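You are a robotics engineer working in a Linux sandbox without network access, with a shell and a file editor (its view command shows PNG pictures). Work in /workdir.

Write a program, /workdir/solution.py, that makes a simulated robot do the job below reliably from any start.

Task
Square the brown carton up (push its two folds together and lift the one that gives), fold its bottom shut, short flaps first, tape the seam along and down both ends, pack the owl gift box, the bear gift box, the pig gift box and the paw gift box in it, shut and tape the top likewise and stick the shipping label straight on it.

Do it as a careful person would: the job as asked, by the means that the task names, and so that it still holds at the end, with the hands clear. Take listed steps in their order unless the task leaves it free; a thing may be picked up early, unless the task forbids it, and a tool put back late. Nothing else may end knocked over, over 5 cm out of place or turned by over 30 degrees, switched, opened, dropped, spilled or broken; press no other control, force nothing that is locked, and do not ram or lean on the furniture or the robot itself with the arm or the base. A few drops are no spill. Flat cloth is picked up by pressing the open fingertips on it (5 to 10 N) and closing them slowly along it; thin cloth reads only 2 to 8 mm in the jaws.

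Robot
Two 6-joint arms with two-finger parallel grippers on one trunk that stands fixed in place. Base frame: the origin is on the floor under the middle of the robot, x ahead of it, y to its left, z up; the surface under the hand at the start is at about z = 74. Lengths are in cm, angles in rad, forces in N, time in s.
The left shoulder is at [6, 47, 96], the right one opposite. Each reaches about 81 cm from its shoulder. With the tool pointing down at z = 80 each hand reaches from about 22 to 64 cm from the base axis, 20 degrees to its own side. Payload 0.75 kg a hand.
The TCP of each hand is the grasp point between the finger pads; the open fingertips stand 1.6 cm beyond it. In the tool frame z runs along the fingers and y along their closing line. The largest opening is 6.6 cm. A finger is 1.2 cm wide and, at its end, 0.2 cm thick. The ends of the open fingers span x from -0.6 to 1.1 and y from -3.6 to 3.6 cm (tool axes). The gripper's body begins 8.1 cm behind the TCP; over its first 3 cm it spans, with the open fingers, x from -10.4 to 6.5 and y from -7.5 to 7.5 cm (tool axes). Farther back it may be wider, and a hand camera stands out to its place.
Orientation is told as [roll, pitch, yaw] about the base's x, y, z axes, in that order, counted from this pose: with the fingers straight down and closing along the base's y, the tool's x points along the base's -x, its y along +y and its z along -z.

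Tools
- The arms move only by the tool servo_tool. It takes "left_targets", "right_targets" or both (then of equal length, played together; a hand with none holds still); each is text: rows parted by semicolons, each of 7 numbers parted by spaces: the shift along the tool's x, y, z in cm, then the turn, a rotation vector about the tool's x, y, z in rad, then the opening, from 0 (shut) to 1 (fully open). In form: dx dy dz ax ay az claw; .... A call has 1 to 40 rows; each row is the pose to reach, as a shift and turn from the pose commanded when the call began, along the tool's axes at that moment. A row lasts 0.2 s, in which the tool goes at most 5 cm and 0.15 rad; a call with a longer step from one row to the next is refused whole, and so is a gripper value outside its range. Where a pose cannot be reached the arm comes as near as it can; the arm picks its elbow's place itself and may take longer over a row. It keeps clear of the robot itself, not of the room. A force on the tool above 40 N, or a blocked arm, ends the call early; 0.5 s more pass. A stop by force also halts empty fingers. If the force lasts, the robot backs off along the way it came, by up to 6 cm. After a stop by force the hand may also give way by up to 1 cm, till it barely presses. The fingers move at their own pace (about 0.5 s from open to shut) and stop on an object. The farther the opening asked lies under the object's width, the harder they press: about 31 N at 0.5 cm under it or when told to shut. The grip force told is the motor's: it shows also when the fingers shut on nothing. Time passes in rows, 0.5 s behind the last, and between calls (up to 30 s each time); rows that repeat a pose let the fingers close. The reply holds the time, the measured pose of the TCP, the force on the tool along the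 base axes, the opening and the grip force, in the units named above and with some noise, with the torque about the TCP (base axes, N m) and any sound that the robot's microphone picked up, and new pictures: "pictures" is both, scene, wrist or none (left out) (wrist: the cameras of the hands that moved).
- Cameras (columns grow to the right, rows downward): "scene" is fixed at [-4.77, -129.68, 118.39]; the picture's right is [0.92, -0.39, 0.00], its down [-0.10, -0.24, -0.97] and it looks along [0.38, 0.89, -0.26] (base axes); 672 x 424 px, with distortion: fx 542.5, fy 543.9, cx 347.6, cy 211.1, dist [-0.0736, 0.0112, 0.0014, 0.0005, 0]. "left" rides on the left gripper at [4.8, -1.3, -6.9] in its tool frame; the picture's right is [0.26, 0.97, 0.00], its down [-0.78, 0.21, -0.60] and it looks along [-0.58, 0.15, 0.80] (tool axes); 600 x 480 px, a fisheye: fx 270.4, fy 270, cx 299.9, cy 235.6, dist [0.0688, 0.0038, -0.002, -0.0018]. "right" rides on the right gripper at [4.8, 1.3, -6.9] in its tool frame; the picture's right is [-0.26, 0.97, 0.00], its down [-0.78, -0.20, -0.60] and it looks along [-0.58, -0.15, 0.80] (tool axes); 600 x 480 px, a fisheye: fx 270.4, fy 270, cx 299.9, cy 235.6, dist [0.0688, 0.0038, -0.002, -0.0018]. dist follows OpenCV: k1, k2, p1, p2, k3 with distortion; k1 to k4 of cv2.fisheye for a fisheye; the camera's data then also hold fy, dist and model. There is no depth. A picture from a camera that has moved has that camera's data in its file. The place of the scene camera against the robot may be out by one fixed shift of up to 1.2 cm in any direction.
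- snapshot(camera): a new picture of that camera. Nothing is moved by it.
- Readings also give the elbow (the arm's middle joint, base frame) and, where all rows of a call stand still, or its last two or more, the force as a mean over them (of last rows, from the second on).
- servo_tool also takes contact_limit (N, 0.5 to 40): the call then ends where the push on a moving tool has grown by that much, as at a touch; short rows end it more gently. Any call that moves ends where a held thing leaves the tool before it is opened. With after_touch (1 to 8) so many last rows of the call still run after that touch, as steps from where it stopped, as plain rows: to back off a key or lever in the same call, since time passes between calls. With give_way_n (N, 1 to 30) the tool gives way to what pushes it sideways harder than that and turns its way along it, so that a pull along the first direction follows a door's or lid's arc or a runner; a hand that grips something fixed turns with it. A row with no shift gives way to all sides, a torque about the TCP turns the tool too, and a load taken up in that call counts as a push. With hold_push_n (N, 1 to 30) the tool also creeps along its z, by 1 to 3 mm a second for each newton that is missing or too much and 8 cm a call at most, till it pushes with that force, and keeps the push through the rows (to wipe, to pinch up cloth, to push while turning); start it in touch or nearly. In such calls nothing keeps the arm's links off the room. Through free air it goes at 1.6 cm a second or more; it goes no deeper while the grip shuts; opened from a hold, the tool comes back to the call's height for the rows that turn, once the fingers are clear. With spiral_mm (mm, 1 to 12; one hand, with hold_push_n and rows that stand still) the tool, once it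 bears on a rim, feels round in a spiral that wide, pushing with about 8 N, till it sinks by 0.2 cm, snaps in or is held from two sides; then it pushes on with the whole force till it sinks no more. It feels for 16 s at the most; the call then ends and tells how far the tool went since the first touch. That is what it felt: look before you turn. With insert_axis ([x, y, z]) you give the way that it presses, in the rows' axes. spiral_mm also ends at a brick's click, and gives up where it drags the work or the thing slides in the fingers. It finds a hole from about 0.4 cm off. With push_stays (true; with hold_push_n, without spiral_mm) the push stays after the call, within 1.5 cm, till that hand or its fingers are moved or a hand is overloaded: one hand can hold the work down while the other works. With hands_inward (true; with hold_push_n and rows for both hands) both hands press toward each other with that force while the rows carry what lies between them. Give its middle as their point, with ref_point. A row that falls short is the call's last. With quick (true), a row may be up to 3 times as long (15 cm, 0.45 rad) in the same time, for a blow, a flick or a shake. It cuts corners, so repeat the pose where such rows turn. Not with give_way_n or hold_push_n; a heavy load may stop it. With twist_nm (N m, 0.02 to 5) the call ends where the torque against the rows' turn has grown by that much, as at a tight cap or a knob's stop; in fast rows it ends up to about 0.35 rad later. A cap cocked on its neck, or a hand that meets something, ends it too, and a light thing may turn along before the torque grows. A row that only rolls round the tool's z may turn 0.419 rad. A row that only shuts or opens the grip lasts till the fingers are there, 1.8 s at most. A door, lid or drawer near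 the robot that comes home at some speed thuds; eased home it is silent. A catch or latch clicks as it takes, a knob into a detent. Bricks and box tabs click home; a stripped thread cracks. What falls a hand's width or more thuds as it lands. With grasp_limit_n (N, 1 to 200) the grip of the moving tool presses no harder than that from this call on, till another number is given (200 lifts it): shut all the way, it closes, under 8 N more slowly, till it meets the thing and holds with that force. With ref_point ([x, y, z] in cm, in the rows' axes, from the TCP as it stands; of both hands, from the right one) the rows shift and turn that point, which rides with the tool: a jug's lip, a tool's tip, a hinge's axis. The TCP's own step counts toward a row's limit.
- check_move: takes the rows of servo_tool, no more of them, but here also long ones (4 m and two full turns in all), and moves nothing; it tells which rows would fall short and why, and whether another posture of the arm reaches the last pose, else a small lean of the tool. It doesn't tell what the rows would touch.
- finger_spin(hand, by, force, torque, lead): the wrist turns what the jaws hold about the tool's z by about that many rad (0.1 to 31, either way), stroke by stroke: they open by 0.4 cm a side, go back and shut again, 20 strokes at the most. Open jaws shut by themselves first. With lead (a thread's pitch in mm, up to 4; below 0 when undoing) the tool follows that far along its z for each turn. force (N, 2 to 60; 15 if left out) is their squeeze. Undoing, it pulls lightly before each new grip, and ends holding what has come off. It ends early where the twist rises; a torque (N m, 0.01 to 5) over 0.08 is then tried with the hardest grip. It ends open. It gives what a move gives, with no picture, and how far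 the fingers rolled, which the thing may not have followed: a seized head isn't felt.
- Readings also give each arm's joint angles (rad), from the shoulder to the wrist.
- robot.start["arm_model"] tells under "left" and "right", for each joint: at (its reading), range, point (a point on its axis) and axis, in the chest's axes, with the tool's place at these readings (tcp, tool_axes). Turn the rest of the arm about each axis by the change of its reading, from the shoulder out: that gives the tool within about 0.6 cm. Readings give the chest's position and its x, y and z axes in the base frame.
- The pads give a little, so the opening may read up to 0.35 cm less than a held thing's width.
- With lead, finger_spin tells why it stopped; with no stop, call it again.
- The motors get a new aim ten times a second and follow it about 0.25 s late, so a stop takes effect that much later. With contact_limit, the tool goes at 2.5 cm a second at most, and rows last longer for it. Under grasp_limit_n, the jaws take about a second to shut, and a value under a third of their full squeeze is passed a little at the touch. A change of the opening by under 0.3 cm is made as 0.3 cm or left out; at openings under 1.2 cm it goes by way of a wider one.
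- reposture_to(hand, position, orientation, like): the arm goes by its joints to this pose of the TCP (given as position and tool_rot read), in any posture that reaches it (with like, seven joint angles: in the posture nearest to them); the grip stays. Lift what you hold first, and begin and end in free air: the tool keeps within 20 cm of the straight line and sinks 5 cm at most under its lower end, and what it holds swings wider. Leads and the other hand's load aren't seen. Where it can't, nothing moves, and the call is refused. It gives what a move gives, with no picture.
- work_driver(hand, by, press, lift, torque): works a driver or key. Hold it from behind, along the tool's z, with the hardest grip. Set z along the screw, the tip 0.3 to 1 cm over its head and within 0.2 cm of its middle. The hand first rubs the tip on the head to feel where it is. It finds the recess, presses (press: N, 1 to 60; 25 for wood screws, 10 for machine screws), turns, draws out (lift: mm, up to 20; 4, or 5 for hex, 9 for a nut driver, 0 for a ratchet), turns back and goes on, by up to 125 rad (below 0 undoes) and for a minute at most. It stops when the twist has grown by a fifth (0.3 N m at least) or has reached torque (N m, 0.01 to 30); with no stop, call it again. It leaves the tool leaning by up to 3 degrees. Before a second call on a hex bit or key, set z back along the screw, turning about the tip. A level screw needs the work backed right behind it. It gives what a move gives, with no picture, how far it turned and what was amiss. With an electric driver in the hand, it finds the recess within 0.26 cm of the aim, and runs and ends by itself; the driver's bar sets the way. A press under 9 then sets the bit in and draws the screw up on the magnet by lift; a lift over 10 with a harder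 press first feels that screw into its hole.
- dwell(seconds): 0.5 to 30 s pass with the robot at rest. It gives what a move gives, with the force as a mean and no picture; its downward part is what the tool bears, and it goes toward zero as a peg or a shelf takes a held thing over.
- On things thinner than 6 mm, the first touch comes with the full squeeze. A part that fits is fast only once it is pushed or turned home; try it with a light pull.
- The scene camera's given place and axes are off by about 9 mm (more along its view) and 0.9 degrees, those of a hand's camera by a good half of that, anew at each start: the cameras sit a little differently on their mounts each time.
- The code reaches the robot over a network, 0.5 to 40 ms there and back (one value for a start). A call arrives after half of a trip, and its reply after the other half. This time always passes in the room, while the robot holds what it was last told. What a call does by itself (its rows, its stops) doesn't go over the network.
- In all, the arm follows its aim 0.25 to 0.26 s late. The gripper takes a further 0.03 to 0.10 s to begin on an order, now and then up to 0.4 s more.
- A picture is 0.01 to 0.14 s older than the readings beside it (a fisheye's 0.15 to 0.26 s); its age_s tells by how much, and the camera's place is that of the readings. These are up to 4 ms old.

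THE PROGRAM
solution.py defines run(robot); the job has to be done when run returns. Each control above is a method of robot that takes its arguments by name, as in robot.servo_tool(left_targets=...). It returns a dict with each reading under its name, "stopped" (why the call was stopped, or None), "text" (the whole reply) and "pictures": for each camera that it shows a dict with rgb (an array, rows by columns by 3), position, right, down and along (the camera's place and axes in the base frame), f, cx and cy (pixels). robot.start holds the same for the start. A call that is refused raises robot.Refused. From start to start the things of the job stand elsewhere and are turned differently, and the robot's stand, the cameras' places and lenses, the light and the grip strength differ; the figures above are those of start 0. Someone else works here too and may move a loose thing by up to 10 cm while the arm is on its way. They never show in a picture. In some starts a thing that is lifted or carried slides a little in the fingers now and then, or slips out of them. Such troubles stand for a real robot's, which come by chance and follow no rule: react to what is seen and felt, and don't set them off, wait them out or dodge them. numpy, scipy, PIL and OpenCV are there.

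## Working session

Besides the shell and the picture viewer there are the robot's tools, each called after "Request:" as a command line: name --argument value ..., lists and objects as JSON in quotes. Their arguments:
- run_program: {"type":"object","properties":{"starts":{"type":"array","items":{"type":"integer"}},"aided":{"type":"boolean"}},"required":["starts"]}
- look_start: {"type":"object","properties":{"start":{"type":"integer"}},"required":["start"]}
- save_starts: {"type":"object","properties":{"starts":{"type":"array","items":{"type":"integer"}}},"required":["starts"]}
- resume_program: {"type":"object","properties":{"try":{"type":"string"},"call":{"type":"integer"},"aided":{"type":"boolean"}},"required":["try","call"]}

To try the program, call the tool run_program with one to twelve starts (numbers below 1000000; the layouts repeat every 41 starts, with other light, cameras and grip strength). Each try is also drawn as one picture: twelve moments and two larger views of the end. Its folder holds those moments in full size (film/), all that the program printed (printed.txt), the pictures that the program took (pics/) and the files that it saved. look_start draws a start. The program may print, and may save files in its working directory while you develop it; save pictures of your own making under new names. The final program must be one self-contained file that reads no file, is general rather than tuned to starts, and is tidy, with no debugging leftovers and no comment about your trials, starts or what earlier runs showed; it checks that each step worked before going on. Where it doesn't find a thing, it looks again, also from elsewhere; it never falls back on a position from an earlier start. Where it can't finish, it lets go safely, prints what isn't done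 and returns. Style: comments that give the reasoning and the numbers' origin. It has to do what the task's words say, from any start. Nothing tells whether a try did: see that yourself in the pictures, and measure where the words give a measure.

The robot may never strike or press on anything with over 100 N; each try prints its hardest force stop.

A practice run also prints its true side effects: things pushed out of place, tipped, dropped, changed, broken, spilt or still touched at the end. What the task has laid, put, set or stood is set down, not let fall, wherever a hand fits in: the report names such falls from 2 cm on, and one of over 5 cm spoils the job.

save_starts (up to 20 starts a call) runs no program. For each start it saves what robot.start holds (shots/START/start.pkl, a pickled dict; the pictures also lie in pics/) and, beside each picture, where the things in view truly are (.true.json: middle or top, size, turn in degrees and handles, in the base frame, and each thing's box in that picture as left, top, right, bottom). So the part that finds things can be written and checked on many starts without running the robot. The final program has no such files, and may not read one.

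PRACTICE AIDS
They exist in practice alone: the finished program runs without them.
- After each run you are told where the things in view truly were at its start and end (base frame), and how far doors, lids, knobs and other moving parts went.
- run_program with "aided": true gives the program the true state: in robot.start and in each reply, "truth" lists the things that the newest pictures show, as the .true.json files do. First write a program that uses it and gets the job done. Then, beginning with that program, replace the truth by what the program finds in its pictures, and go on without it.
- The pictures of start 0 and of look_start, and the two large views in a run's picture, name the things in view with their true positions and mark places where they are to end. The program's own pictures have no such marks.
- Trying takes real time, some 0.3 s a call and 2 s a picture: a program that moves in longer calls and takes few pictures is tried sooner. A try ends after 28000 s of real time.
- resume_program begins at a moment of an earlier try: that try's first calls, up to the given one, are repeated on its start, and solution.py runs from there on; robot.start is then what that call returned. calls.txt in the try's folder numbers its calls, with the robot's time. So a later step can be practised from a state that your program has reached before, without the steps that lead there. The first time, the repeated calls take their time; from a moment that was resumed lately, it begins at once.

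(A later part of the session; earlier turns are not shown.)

Request:
run_program --starts '[139,75,79,117]' --aided true

```text
start 139: the program ran to its end; ended at 617 s after 253 calls; force stops 0; side effects: none; picture: runs/120_start139/film.png
truly, at the start (base frame, cm): brown carton middle [40.6, -7.4, 74.2], turned -103.0 degrees; owl gift box middle [35.8, 28.1, 76.1], turned -113.0 degrees; brown carton inside top [36.3, -6.4, 82.3], turned -103.0 degrees; bear gift box middle [26.8, 28.5, 75.6], turned -78.0 degrees; pig gift box middle [41.0, 12.7, 75.7], turned -110.0 degrees; paw gift box middle [31.7, 13.2, 75.4], turned -90.0 degrees; shipping label middle [48.9, 24.8, 81.5], turned -59.0 degrees; brown carton front bottom flap middle [31.7, -5.4, 74.2], turned to 0.0 degrees (shut 90.0, open 0.0); brown carton left bottom flap middle [32.8, -2.5, 74.8], turned to 0.0 degrees (shut 90.0, open 0.0); brown carton back bottom flap middle [28.1, -20.9, 75.1], turned to 0.0 degrees (shut 90.0, open 0.0); brown carton left wall middle [41.3, -4.5, 74.8], turned to 2.0 degrees (shut 90.0, open 0.0); brown carton back wall middle [37.0, -23.0, 75.1], turned to 178.0 degrees (shut 90.0, open 0.0); label feeder middle [51.1, 26.2, 77.7], turned -59.0 degrees; brown carton left top flap middle [49.8, -6.5, 74.8], turned to 0.0 degrees (shut 90.0, open 0.0); brown carton front top flap middle [49.5, -9.5, 74.2], turned to 0.0 degrees (shut 90.0, open 0.0); brown carton back top flap middle [45.9, -25.1, 75.1], turned to 0.0 degrees (shut 90.0, open 0.0)
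truly, at the end (base frame, cm): brown carton middle [41.9, -3.8, 87.1], turned 140.0 degrees; owl gift box middle [34.6, 36.3, 76.1], turned -120.0 degrees; bear gift box middle [60.5, 14.1, 75.6], turned 160.0 degrees; pig gift box middle [54.5, 42.1, 75.7], turned 140.0 degrees; paw gift box middle [44.3, 36.0, 75.4], turned -160.0 degrees; shipping label middle [48.9, 24.8, 81.5], turned -59.0 degrees; brown carton back bottom flap middle [33.3, -13.8, 94.6], turned to 53.3 degrees (shut 90.0, open 0.0); brown carton back wall middle [31.2, -16.3, 87.1], turned to 90.7 degrees (shut 90.0, open 0.0); brown carton left bottom flap middle [42.0, -14.6, 91.8], turned to 90.9 degrees (shut 90.0, open 0.0); brown carton front bottom flap middle [39.8, -6.4, 94.6], turned to 53.4 degrees (shut 90.0, open 0.0); brown carton right bottom flap middle [31.1, -5.6, 91.8], turned to 90.3 degrees (shut 90.0, open 0.0); brown carton back top flap middle [31.3, -16.2, 78.0], turned to 2.1 degrees (shut 90.0, open 0.0); red tape gun middle [50.6, -44.0, 76.9], turned 6.0 degrees; label feeder middle [51.1, 26.2, 77.7], turned -59.0 degrees; little owl middle [31.5, 61.0, 75.9], turned -90.0 degrees; brown carton right wall middle [27.9, -2.9, 87.1], turned to 89.3 degrees (shut 90.0, open 0.0)
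truly, parts that move: brown carton front bottom flap turns from 90 (shut) to 0 (open) degrees: 0 at the start, -51.4 to 90.3 on the way, 53.4 at the end; brown carton left bottom flap turns from 90 (shut) to 0 (open) degrees: 0 at the start, 0 to 149.6 on the way, 90.9 at the end; brown carton back bottom flap turns from 90 (shut) to 0 (open) degrees: 0 at the start, -29.7 to 90.3 on the way, 53.3 at the end; brown carton left wall turns from 90 (shut) to 0 (open) degrees: 2 at the start, 2 to 135 on the way, 89.3 at the end; brown carton back wall turns from 90 (shut) to 0 (open) degrees: 178 at the start, 45 to 178 on the way, 90.7 at the end; brown carton left top flap turns from 90 (shut) to 0 (open) degrees: 0 at the start, 0 to 0 on the way, -0 at the end; brown carton front top flap turns from 90 (shut) to 0 (open) degrees: 0 at the start, -0.2 to 1.7 on the way, 0.5 at the end; brown carton back top flap turns from 90 (shut) to 0 (open) degrees: 0 at the start, -0.4 to 2.8 on the way, 2.1 at the end
Done.

start 75: the program ran to its end; ended at 720 s after 311 calls; force stops 0; side effects: none; picture: runs/120_start75/film.png
truly, at the start (base frame, cm): brown carton middle [41.6, -28.7, 74.2], turned -105.0 degrees; owl gift box middle [39.9, 6.5, 76.1], turned -14.0 degrees; brown carton inside top [37.3, -27.6, 82.3], turned -105.0 degrees; bear gift box middle [27.9, 12.7, 75.6], turned -168.0 degrees; pig gift box middle [34.7, -6.2, 75.7], turned -81.0 degrees; paw gift box middle [25.6, -9.5, 75.4], turned -159.0 degrees; shipping label middle [53.8, -4.6, 81.5], turned -117.0 degrees; brown carton back bottom flap middle [28.6, -41.8, 75.1], turned to 0.0 degrees (shut 90.0, open 0.0); brown carton back wall middle [37.5, -44.2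, 75.1], turned to 178.0 degrees (shut 90.0, open 0.0); brown carton right bottom flap middle [28.2, -44.8, 74.5], turned to -0.0 degrees (shut 90.0, open 0.0); brown carton right wall middle [36.7, -47.1, 74.5], turned to 2.0 degrees (shut 90.0, open 0.0); brown carton back top flap middle [46.3, -46.5, 75.1], turned to 0.0 degrees (shut 90.0, open 0.0); brown carton front bottom flap middle [32.7, -26.4, 74.2], turned to 0.0 degrees (shut 90.0, open 0.0); brown carton right top flap middle [45.1, -49.3, 74.5], turned to -0.0 degrees (shut 90.0, open 0.0); brown carton left bottom flap middle [33.9, -23.5, 74.8], turned to 0.0 degrees (shut 90.0, open 0.0); brown carton left wall middle [42.3, -25.8, 74.8], turned to 2.0 degrees (shut 90.0, open 0.0)
truly, at the end (base frame, cm): brown carton middle [43.2, -7.8, 87.1], turned 132.0 degrees; owl gift box middle [52.3, 18.1, 76.1], turned -100.0 degrees; bear gift box middle [44.3, 24.1, 75.6], turned -60.0 degrees; pig gift box middle [34.2, 26.0, 75.7], turned -170.0 degrees; paw gift box middle [62.8, 18.3, 75.4], turned -20.0 degrees; shipping label middle [53.8, -4.6, 81.5], turned -118.0 degrees; brown carton back bottom flap middle [33.1, -16.1, 94.6], turned to 53.4 degrees (shut 90.0, open 0.0); brown carton left bottom flap middle [41.8, -18.2, 91.6], turned to 93.7 degrees (shut 90.0, open 0.0); brown carton back wall middle [30.7, -18.3, 87.1], turned to 92.4 degrees (shut 90.0, open 0.0); brown carton left wall middle [44.4, -21.3, 87.1], turned to 87.6 degrees (shut 90.0, open 0.0); brown carton front bottom flap middle [40.8, -10.0, 94.6], turned to 53.4 degrees (shut 90.0, open 0.0); little owl middle [26.5, 36.0, 75.9], turned -90.0 degrees; picket fence middle [34.5, 37.5, 75.9], turned -90.0 degrees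; brown carton right bottom flap middle [32.0, -7.9, 91.7], turned to 91.6 degrees (shut 90.0, open 0.0); picket fence middle [42.0, 36.0, 75.9], turned -90.0 degrees; brown carton back top flap middle [30.8, -18.2, 78.0], turned to 2.1 degrees (shut 90.0, open 0.0)
truly, parts that move: brown carton back bottom flap turns from 90 (shut) to 0 (open) degrees: 0 at the start, -35.8 to 90.4 on the way, 53.4 at the end; brown carton back wall turns from 90 (shut) to 0 (open) degrees: 178 at the start, 45 to 178 on the way, 92.4 at the end; brown carton right bottom flap turns from 90 (shut) to 0 (open) degrees: -0 at the start, -0 to 151.2 on the way, 91.6 at the end; brown carton right wall turns from 90 (shut) to 0 (open) degrees: 2 at the start, 2 to 135 on the way, 87.6 at the end; brown carton back top flap turns from 90 (shut) to 0 (open) degrees: 0 at the start, -5.6 to 4 on the way, 2.1 at the end; brown carton front bottom flap turns from 90 (shut) to 0 (open) degrees: 0 at the start, -44.9 to 90.4 on the way, 53.4 at the end; brown carton right top flap turns from 90 (shut) to 0 (open) degrees: -0 at the start, -0 to -0 on the way, -0 at the end; brown carton left bottom flap turns from 90 (shut) to 0 (open) degrees: 0 at the start, 0 to 154 on the way, 93.7 at the end
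Done.

start 79: the program ran to its end; ended at 647 s after 292 calls; force stops 0; side effects: none; picture: runs/120_start79/film.png
truly, at the start (base frame, cm): brown carton middle [43.9, -25.3, 74.2], turned -66.0 degrees; owl gift box middle [35.9, 6.4, 76.1], turned 92.0 degrees; brown carton inside top [39.8, -27.1, 82.3], turned -66.0 degrees; bear gift box middle [37.4, 18.9, 75.6], turned -31.0 degrees; pig gift box middle [45.7, -6.9, 75.7], turned 44.0 degrees; paw gift box middle [43.7, 5.3, 75.4], turned 110.0 degrees; shipping label middle [60.1, 3.2, 81.5], turned -108.0 degrees; brown carton left bottom flap middle [34.7, -26.2, 74.8], turned to 0.0 degrees (shut 90.0, open 0.0); brown carton front bottom flap middle [35.6, -29.1, 74.2], turned to 0.0 degrees (shut 90.0, open 0.0); brown carton left wall middle [42.6, -22.6, 74.8], turned to 2.0 degrees (shut 90.0, open 0.0); brown carton back bottom flap middle [42.2, -43.6, 75.1], turned to 0.0 degrees (shut 90.0, open 0.0); brown carton back wall middle [50.5, -39.9, 75.1], turned to 178.0 degrees (shut 90.0, open 0.0); brown carton right bottom flap middle [43.8, -46.2, 74.5], turned to -0.0 degrees (shut 90.0, open 0.0); brown carton left top flap middle [50.6, -18.9, 74.8], turned to 0.0 degrees (shut 90.0, open 0.0); brown carton front top flap middle [52.2, -21.5, 74.2], turned to 0.0 degrees (shut 90.0, open 0.0); label feeder middle [62.5, 2.3, 77.7], turned -108.0 degrees
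truly, at the end (base frame, cm): brown carton middle [41.5, -2.9, 87.1], turned 141.0 degrees; owl gift box middle [60.1, 18.4, 76.1], turned 100.0 degrees; bear gift box middle [62.1, 34.2, 75.6], turned -19.0 degrees; pig gift box middle [54.2, 26.5, 75.7], turned 32.0 degrees; paw gift box middle [42.5, 30.2, 75.4], turned -70.0 degrees; shipping label middle [60.1, 3.2, 81.5], turned -108.0 degrees; brown carton back bottom flap middle [33.6, -13.3, 94.6], turned to 53.4 degrees (shut 90.0, open 0.0); brown carton back wall middle [31.5, -15.8, 87.1], turned to 88.7 degrees (shut 90.0, open 0.0); brown carton left bottom flap middle [42.0, -13.9, 91.7], turned to 91.8 degrees (shut 90.0, open 0.0); little owl middle [36.5, 41.0, 75.9], turned -90.0 degrees; brown carton left wall middle [45.2, -16.4, 87.1], turned to 91.3 degrees (shut 90.0, open 0.0); brown carton front bottom flap middle [39.5, -5.4, 94.6], turned to 53.4 degrees (shut 90.0, open 0.0); brown carton right bottom flap middle [31.1, -4.7, 91.6], turned to 93.1 degrees (shut 90.0, open 0.0); brown carton back top flap middle [31.5, -15.8, 78.0], turned to 0.6 degrees (shut 90.0, open 0.0); brown carton left top flap middle [45.2, -16.4, 78.4], turned to 0.0 degrees (shut 90.0, open 0.0); brown carton right wall middle [27.8, -2.3, 87.1], turned to 91.3 degrees (shut 90.0, open 0.0)
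truly, parts that move: brown carton left bottom flap turns from 90 (shut) to 0 (open) degrees: 0 at the start, 0 to 150.9 on the way, 91.8 at the end; brown carton front bottom flap turns from 90 (shut) to 0 (open) degrees: 0 at the start, -38 to 90.4 on the way, 53.4 at the end; brown carton left wall turns from 90 (shut) to 0 (open) degrees: 2 at the start, 2 to 135 on the way, 91.3 at the end; brown carton back bottom flap turns from 90 (shut) to 0 (open) degrees: 0 at the start, -38.3 to 90.4 on the way, 53.4 at the end; brown carton back wall turns from 90 (shut) to 0 (open) degrees: 178 at the start, 45 to 178 on the way, 88.7 at the end; brown carton right bottom flap turns from 90 (shut) to 0 (open) degrees: -0 at the start, -0 to 153.2 on the way, 93.1 at the end; brown carton left top flap turns from 90 (shut) to 0 (open) degrees: 0 at the start, 0 to 0 on the way, 0 at the end; brown carton front top flap turns from 90 (shut) to 0 (open) degrees: 0 at the start, 0 to 1.7 on the way, 0.9 at the end
Done.

start 117: the program ran to its end; ended at 562 s after 249 calls; force stops 0; side effects: none; picture: runs/120_start117/film.png
truly, at the start (base frame, cm): brown carton middle [40.6, -16.8, 74.2], turned -107.0 degrees; owl gift box middle [45.9, 8.0, 76.1], turned -102.0 degrees; brown carton inside top [36.3, -15.5, 82.3], turned -107.0 degrees; bear gift box middle [34.1, 23.6, 75.6], turned -51.0 degrees; pig gift box middle [51.1, 23.2, 75.7], turned -128.0 degrees; paw gift box middle [33.7, 9.6, 75.4], turned -150.0 degrees; shipping label middle [58.4, 5.1, 81.5], turned -71.0 degrees; brown carton left bottom flap middle [33.1, -11.3, 74.8], turned to 0.0 degrees (shut 90.0, open 0.0); brown carton front bottom flap middle [31.8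, -14.1, 74.2], turned to 0.0 degrees (shut 90.0, open 0.0); brown carton left wall middle [41.5, -13.9, 74.8], turned to 2.0 degrees (shut 90.0, open 0.0); brown carton back bottom flap middle [27.1, -29.4, 75.1], turned to 0.0 degrees (shut 90.0, open 0.0); brown carton back wall middle [35.9, -32.1, 75.1], turned to 178.0 degrees (shut 90.0, open 0.0); brown carton right bottom flap middle [26.6, -32.4, 74.5], turned to -0.0 degrees (shut 90.0, open 0.0); brown carton left top flap middle [49.8, -16.5, 74.8], turned to 0.0 degrees (shut 90.0, open 0.0); brown carton front top flap middle [49.3, -19.5, 74.2], turned to 0.0 degrees (shut 90.0, open 0.0); brown carton back top flap middle [44.6, -34.8, 75.1], turned to 0.0 degrees (shut 90.0, open 0.0)
truly, at the end (base frame, cm): brown carton middle [41.0, -2.7, 87.1], turned 139.0 degrees; owl gift box middle [61.6, 42.2, 76.1], turned -80.0 degrees; bear gift box middle [53.8, 35.8, 75.6], turned -59.0 degrees; pig gift box middle [51.1, 23.2, 75.7], turned -128.0 degrees; paw gift box middle [41.8, 32.0, 75.4], turned -150.0 degrees; shipping label middle [58.4, 5.1, 81.5], turned -71.0 degrees; brown carton back bottom flap middle [32.7, -12.9, 94.6], turned to 53.4 degrees (shut 90.0, open 0.0); brown carton back wall middle [30.6, -15.4, 87.1], turned to 88.8 degrees (shut 90.0, open 0.0); brown carton left bottom flap middle [41.1, -13.8, 91.7], turned to 92.2 degrees (shut 90.0, open 0.0); brown carton front bottom flap middle [38.8, -5.2, 94.6], turned to 53.4 degrees (shut 90.0, open 0.0); picket fence middle [39.5, 52.5, 75.9], turned -90.0 degrees; brown carton right bottom flap middle [30.4, -4.4, 91.6], turned to 92.5 degrees (shut 90.0, open 0.0); brown carton back top flap middle [30.7, -15.3, 78.0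], turned to 2.1 degrees (shut 90.0, open 0.0); red tape gun middle [48.6, -47.5, 76.9], turned -5.0 degrees; picket fence middle [47.0, 51.0, 75.9], turned -90.0 degrees; brown carton right wall middle [27.3, -1.8, 87.1], turned to 91.2 degrees (shut 90.0, open 0.0)
truly, parts that move: brown carton left bottom flap turns from 90 (shut) to 0 (open) degrees: 0 at the start, 0 to 151.4 on the way, 92.2 at the end; brown carton front bottom flap turns from 90 (shut) to 0 (open) degrees: 0 at the start, -38 to 90.4 on the way, 53.4 at the end; brown carton left wall turns from 90 (shut) to 0 (open) degrees: 2 at the start, 2 to 135 on the way, 91.2 at the end; brown carton back bottom flap turns from 90 (shut) to 0 (open) degrees: 0 at the start, -35.7 to 90.4 on the way, 53.4 at the end; brown carton back wall turns from 90 (shut) to 0 (open) degrees: 178 at the start, 45 to 178 on the way, 88.8 at the end; brown carton right bottom flap turns from 90 (shut) to 0 (open) degrees: -0 at the start, -0 to 152 on the way, 92.5 at the end; brown carton left top flap turns from 90 (shut) to 0 (open) degrees: 0 at the start, 0 to 0 on the way, 0 at the end; brown carton front top flap turns from 90 (shut) to 0 (open) degrees: 0 at the start, -0.3 to 1.8 on the way, -0.3 at the end
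Done.
```

```bash
cd /workdir && cat > tmp/f.sh <<'EOF'
for d in /workdir/runs/$1_*; do echo "--- $d"; sed -n "/== ${2:-5} /,\$p" $d/out.txt | grep "held\|TROUBLE\|carton ls\|==" | sed 's/#[0-9]* //; s/carton ls //; s/err \[[^]]*\]//; s/  */ /g' | cut -c1-110 | head -${3:-16}; done
EOF
bash tmp/f.sh 120; ls tmp/sv*.pkl | wc -l
```

```text
--- /workdir/runs/120_start117
 370 == 5 fold the short bottom flaps
 379 see 0.99 [2 1 0 4 0] true [ 36. -9. 92.1 143.5] [0 0 0 0 0]
 414 see 1.01 [ 1 -2 2 0 0] true [ 36. -8.9 92.1 143.2] [-1 56 59 0 0]
 439 held [ 35.7 -9. 92.1 139.9] [ 4 56 59 -38 -36]
 449 see 1.05 [ 1 -2 1 0 1] true [ 35.8 -9. 92.1 139.9] [ 3 56 59 -20 -19]
 494 held [ 35.7 -9. 92.1 139.9] [ 2 152 151 -20 -19]
 505 see 1.10 [ 0 -2 1 3 -1] true [ 35.8 -9.2 92.1 139.9] [ 1 92 92 -20 -19]
 505 == 6 fold the long bottom flaps
 508 see 1.08 [ 0 -2 2 -1 1] true [ 35.8 -9.2 92.1 139.9] [ 1 92 92 -20 -19]
 549 held [ 35.8 -9. 92.1 139.5] [ 1 92 92 90 90]
 558 see 1.06 [ 0 -2 0 0 0] true [ 35.8 -9.1 92.1 139.2] [ 1 92 92 53 53]
--- /workdir/runs/120_start139
 410 == 5 fold the short bottom flaps
 419 see 0.91 [ 0 1 -3 0 -2] true [ 37. -10.1 92.1 141.7] [0 0 0 0 0]
 454 see 0.93 [ 1 -2 1 -1 0] true [ 37. -10. 92.1 141.3] [-1 60 56 0 0]
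 484 held [ 36.4 -10.8 92.1 141. ] [ 0 60 56 -51 -30]
 494 BAD 0.94 [ 0 -2 -12 1 0] true [ 36.4 -10.8 92.1 141.3] [ -1 60 56 -28 -15]
 542 held [ 36.2 -10.6 92.1 141.2] [ 0 149 150 -28 -15]
 554 see 1.05 [ 1 -3 1 0 0] true [ 36.2 -10.6 92.1 141. ] [ 0 90 91 -28 -15]
 554 == 6 fold the long bottom flaps
 557 see 1.01 [ 1 -2 2 -1 0] true [ 36.2 -10.6 92.1 141. ] [ 0 90 91 -28 -15]
 601 held [ 36.5 -10.2 92.1 140.3] [ 0 91 91 90 90]
 610 see 1.00 [ 0 -2 3 1 1] true [ 36.5 -10. 92.1 140.3] [-1 90 91 53 53]
--- /workdir/runs/120_start75
 480 == 5 fold the short bottom flaps
 490 BAD 1.02 [ 1 1 0 -2 -1] true [ 35.4 -7.8 92.1 103.7] [-1 0 0 0 -1]
 527 see 1.03 [ 0 1 0 -1 0] true [ 35.2 -7.5 92.1 104.2] [-1 58 59 0 -1]
 562 held [ 34.6 -7.8 92.1 103.4] [ 0 58 59 -45 -36]
 576 see 1.08 [ 0 1 0 -1 0] true [ 34.4 -7.8 92.1 103.2] [ -1 58 59 -24 -19]
 624 held [ 34.3 -7.7 92.1 103.4] [ -1 151 154 -24 -19]
 635 see 1.09 [ 0 -1 0 -1 1] true [ 34.4 -7.6 92.1 103.2] [ -1 92 94 -24 -19]
 635 == 6 fold the long bottom flaps
 638 BAD 1.05 [ 0 -1 0 -2 3] true [ 34.4 -7.6 92.1 103.2] [ -1 92 94 -24 -19]
 670 see 1.06 [ 0 -7 0 -3 2] true [ 36.5 -14. 92.1 135. ] [ -1 92 94 -24 -16]
 706 held [ 36.8 -13.1 92.1 132.1] [-2 92 94 90 90]
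 715 see 1.04 [ 0 -6 -1 0 0] true [ 36.9 -13. 92.1 132.3] [-2 92 94 53 53]
--- /workdir/runs/120_start79
 423 == 5 fold the short bottom flaps
 432 see 0.96 [ 2 0 -1 0 0] true [ 35.8 -9.3 92.1 143.2] [0 0 0 1 0]
 468 see 0.99 [ 1 -1 2 0 -1] true [ 35.8 -9.2 92.1 143. ] [-1 57 60 1 0]
 493 held [ 35.6 -9.2 92.1 137.3] [ 6 57 60 -38 -38]
 503 see 1.02 [ 1 1 1 -1 1] true [ 35.9 -9.2 92.1 137. ] [ 5 57 60 -20 -20]
 549 held [ 35.8 -8.9 92.1 137.3] [ 2 153 151 -20 -20]
 561 see 1.07 [ 1 -5 -1 2 -2] true [ 35.9 -9. 92.1 137.9] [ 1 93 92 -20 -20]
 561 == 6 fold the long bottom flaps
 564 see 1.03 [ 1 -4 1 -1 2] true [ 35.9 -9. 92.1 137.9] [ 1 93 92 -20 -20]
 598 see 1.01 [ 1 -6 0 0 0] true [ 36.4 -9.8 92.1 142.3] [ 0 93 92 -20 -19]
 634 held [ 36.6 -9.2 92.1 141. ] [ 1 93 92 90 90]
 642 see 1.03 [ 1 0 -4 1 1] true [ 36.5 -9.4 92.1 141. ] [ 1 93 92 53 53]
16
```

```bash
cd /workdir && ls && wc -l p/* && cat mk.py | head -60
```

```text
__pycache__
add_trace.py
d2.py
dev.py
dev_job.py
dev_log.py
dry.py
dry_more.py
ed.py
exp
final_106.py
final_108.py
final_116.py
g.sh
mk.py
mk.sh
mkf.py
o.sh
o2.sh
p
p_bak10
p_bak11
p_bak12
p_bak13
p_bak14
p_bak15
p_bak16
p_bak7
p_bak8
p_bak9
pics
probe.py
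runs
s.sh
shots
solution.py
src
start0
t.sh
tmp
truth.py
   147 p/10_geometry.py
   119 p/20_arm.py
   384 p/30_things.py
   269 p/40_rig.py
   136 p/50_view.py
   116 p/55_fit.py
   328 p/60_eyes.py
   604 p/70_plans.py
   573 p/80_job.py
  2676 total
"""mk.py [final] | mk.py [from=RUN:STEP] [last=K] [rescue=1] [quiet=1] [add=file]"""
import sys, glob, pickle, zlib, py_compile
A = dict(a.split('=') if '=' in a else (a, 1) for a in sys.argv[1:])
s = ''.join(open(f).read() for f in sorted(glob.glob('/workdir/p/[1-8]*.py')))
if 'final' not in A:
    res, first = None, 0
    if 'from' in A:
        r, first = A['from'].split(':'); d = glob.glob('/workdir/runs/' + (r.replace('.', '_start') if '.' in r else r + '*'))[0]; S = pickle.load(open(d + '/log.pkl', 'rb'))['states'][int(first)]
        res = zlib.compress(pickle.dumps(S)); print('resume', d.split('/')[-1], 'call', S['call'])
    s += ''.join(open('/workdir/' + f).read() for f in ['truth.py', 'dev_log.py', 'dev_job.py'] + ([A['add']] if 'add' in A else []))
    s += f"\nRESUME = {res!r}\nFIRST, LAST, RESCUE, QUIET = {first}, {A.get('last', 99)}, {A.get('rescue', 0)}, {A.get('quiet', 0)}\n"
open('/workdir/solution.py', 'w').write(s); py_compile.compile('/workdir/solution.py', doraise=True)
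```

```bash
cd /workdir && cat p/50_view.py
```

```text
# ==== Seeing ======================================================================================

class View:
    """One picture and its camera, whose frame has x to the right, y down and z ahead."""

    def __init__(self, camera, picture, arms=NOTHING):
        self.camera, self.rgb = camera, np.asarray(picture['rgb'])
        u, _, vt = np.linalg.svd(np.column_stack([picture[k] for k in ('right', 'down', 'along')]))
        self.pose = at(*picture['position'])
        self.pose[:3, :3] = u @ vt
        self.focal = vec(picture['f'], picture.get('fy', picture['f']))
        self.centre = vec(picture['cx'], picture['cy'])
        # Either kind of lens as a table: a ray's angle from the axis, and its radius in the picture.
        k = vec(*picture.get('dist', [0] * 5))
        if picture.get('model') == 'fisheye':
            self.angles = np.linspace(0, 1.5, 300)
            self.radii = self.angles * np.polyval([*k[::-1], 1], self.angles ** 2)
        else:
            self.angles = np.linspace(0, 0.95, 300)
            self.radii = np.tan(self.angles) * np.polyval([k[1], k[0], 1], np.tan(self.angles) ** 2)
        self.clear = ~self.hidden_by(arms)

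    @property
    @lru_cache(maxsize=3)
    def colour(self):
        """Red and blue against green, and brightness. In logarithms, shade changes only the last."""
        r, g, b = np.moveaxis(np.log(cv2.GaussianBlur(np.float32(self.rgb), (0, 0), 0.8) + 8), -1, 0)
        return np.dstack([r - g, b - g, (r + g + b) / 3])

    @property
    @lru_cache(maxsize=3)
    def slopes(self):
        """The colour's change from pixel to pixel, scaled so that 1 stands well out of the grain."""
        slopes = np.array(np.gradient(self.colour * np.float32((1.5, 1.5, 1)), axis=(1, 0)))
        return slopes / max(1.5 * np.median(norm(slopes)[:, self.clear]), 0.012)

    def project(self, points, pose=None):
        p = apply(inv(self.pose if pose is None else pose), points)
        radius = norm(p[..., :2]) + 1e-9
        scale = np.interp(np.arctan2(radius, p[..., 2]), self.angles, self.radii) / radius
        return p[..., :2] * scale[..., None] * self.focal + self.centre

    def rays(self, pixels):
        """Unit vectors through pixels, in the camera's frame."""
        flat = (pixels - self.centre) / self.focal
        radius = norm(flat)[..., None] + 1e-9
        angle = np.interp(radius, self.radii, self.angles)
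        return np.concatenate([flat / radius * np.sin(angle), np.cos(angle)], -1)

    @staticmethod
    def sample(image, pixels):
        """The image's values at these pixels, 0 outside it."""
        count = pixels.size // 2
        rows = np.resize(np.float32(pixels), (count // 256 + 1, 256, 2))
        values = cv2.remap(np.asarray(image, np.float32), rows, None, cv2.INTER_LINEAR)
        return values.reshape(len(rows) * 256, -1)[:count].reshape(pixels.shape[:-1] + image.shape[2:])

    def covered_by(self, bulk):
        """The pixels that these balls cover."""
        rows, columns = self.rgb.shape[:2]
        rays = self.rays(np.dstack(np.meshgrid(np.arange(2, columns, 4), np.arange(2, rows, 4))))
        centres = apply(inv(self.pose), bulk[:, :3])
        limits = np.sqrt(np.maximum(norm(centres) ** 2 - bulk[:, 3] ** 2, 0))
        return cv2.resize(np.uint8((rays @ centres.T > limits).any(-1)), (columns, rows)) > 0

    def hidden_by(self, arms):
        """The dark grey pixels where the arms should be, and those beyond the lens's rim."""
        rows, columns = self.rgb.shape[:2]
        distance = norm(arms[:, :3] - place(self.pose))
        arms = balls(arms[:, :3], arms[:, 3] + 0.5 + 0.05 * distance)[distance > arms[:, 3] + 2]
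        dark = self.colour[..., 2] < np.percentile(self.colour[..., 2], 70) - 0.55
        dark &= norm(self.colour[..., :2]) < 0.3
        rim = self.rays(np.dstack(np.meshgrid(range(columns), range(rows))))[..., 2] < cos(60)
        return ndimage.binary_dilation(self.covered_by(arms) & dark | rim, iterations=5, border_value=1)


def robust_fit(terms, values, guess, scale):
    """Least squares that go on from a guess and leave out the values far from it."""
    for _ in range(8):
        misses = ((values - guess) / scale).reshape(len(values), -1)
        weights = np.maximum(1 - norm(misses) ** 2, 1e-3)
        factors = np.linalg.lstsq((terms.T * weights).T, (values.T * weights).T, rcond=1e-3)[0]
        guess = terms @ factors
    return factors


def map_table(scene, views):
    """Finds the table's near edge and where foreign things stand on it.

    A cell is taken if many of the views show another colour than the table's at it or next to it;
    that also finds thin upright things. Lamps of different colours tint the table unevenly, so its
    colour is fitted as a smooth field, to the ground amid the job's things.
    """
    cells = np.dstack([*np.meshgrid(MAP_X, MAP_Y, indexing='ij'), np.full(scene.bare.shape, TABLE)])
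    x, y = (cells[..., 0] - 45) / 30, cells[..., 1] / 50
    terms = np.dstack([np.ones_like(x), x, y, x * y / 3, x * x / 3, y * y / 3])
    known = np.vstack([moved(b.pose, filling(b.half + 1, 1.6)) for b in scene.blocks()])
    marks = np.array([place(b.pose) for b in scene.blocks()])
    amid = cv2.fillConvexPoly(np.zeros(x.shape, np.uint8), cv2.convexHull(
        np.int32(2 * (marks[:, [1, 0]] - (MAP_Y[0], MAP_X[0])))), 1) > 0
    near = ndimage.distance_transform_edt(~amid) < 20
    bare, behind, other = (np.zeros(x.shape, bool) for _ in range(3))
    votes, voters = np.zeros((2, *x.shape))
    for view in views:
        pixels = view.project(cells)
        colour = view.sample(cv2.medianBlur(view.colour, 3), pixels)
        clear = view.sample(view.clear, pixels) > 0.99
        covered = view.sample(view.covered_by(known), pixels) > 0
        if view.camera in SIDES:  # a hand's tilt is too uncertain for flat angles
            clear &= norm(cells - place(view.pose)) < 1.7 * (view.pose[2, 3] - TABLE)
        ground = near & clear & ~covered
        if ground.sum() > 1000:
            scale = vec(0.09, 0.13, 0.6)
            off = colour - terms @ robust_fit(terms[ground], colour[ground],
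                                              np.median(colour[ground], 0), scale)
            alike = (norm(off / scale) < 1) & (off[..., 2] < 0.35)
            bare |= clear & ~covered & ndimage.binary_opening(alike, iterations=2)
            other |= clear & ~covered & ~alike
            behind |= clear & covered
            steep = clear & ~covered & (view.camera in SIDES)
            votes += steep & (ndimage.uniform_filter(np.float32(steep & ~alike), 7) > 0.1)
            voters += steep
    patches = ndimage.label(bare | behind | amid)[0]
    bare &= np.isin(patches, patches[amid])
    first = bare.argmax(0)
    rims = [j for j, i in enumerate(first) if other[max(i - 4, 0):i, j].any() and MAP_X[i] < 40]
    expect(len(rims) > 30, 'the near edge of the table is not seen')
    edge = MAP_X[first[rims]]
    scene.edge = robust_fit(np.vander(MAP_Y[rims], 2), edge, np.percentile(edge, 35), 5.0)
    free = bare | behind | amid | (scene.inside_edge(cells) < 3)
    free = ~ndimage.binary_opening(~free, iterations=2, border_value=1)
    ours = np.min([gap_to_block(balls(cells[:, :, None], 4), block) for block in scene.blocks()], 0) < 0
    free &= (votes <= 0.3 * voters) | ours | amid | (scene.inside_edge(cells) < 4)
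    scene.bare = (ndimage.distance_transform_edt(free) - ndimage.distance_transform_edt(~free)) / 2
```

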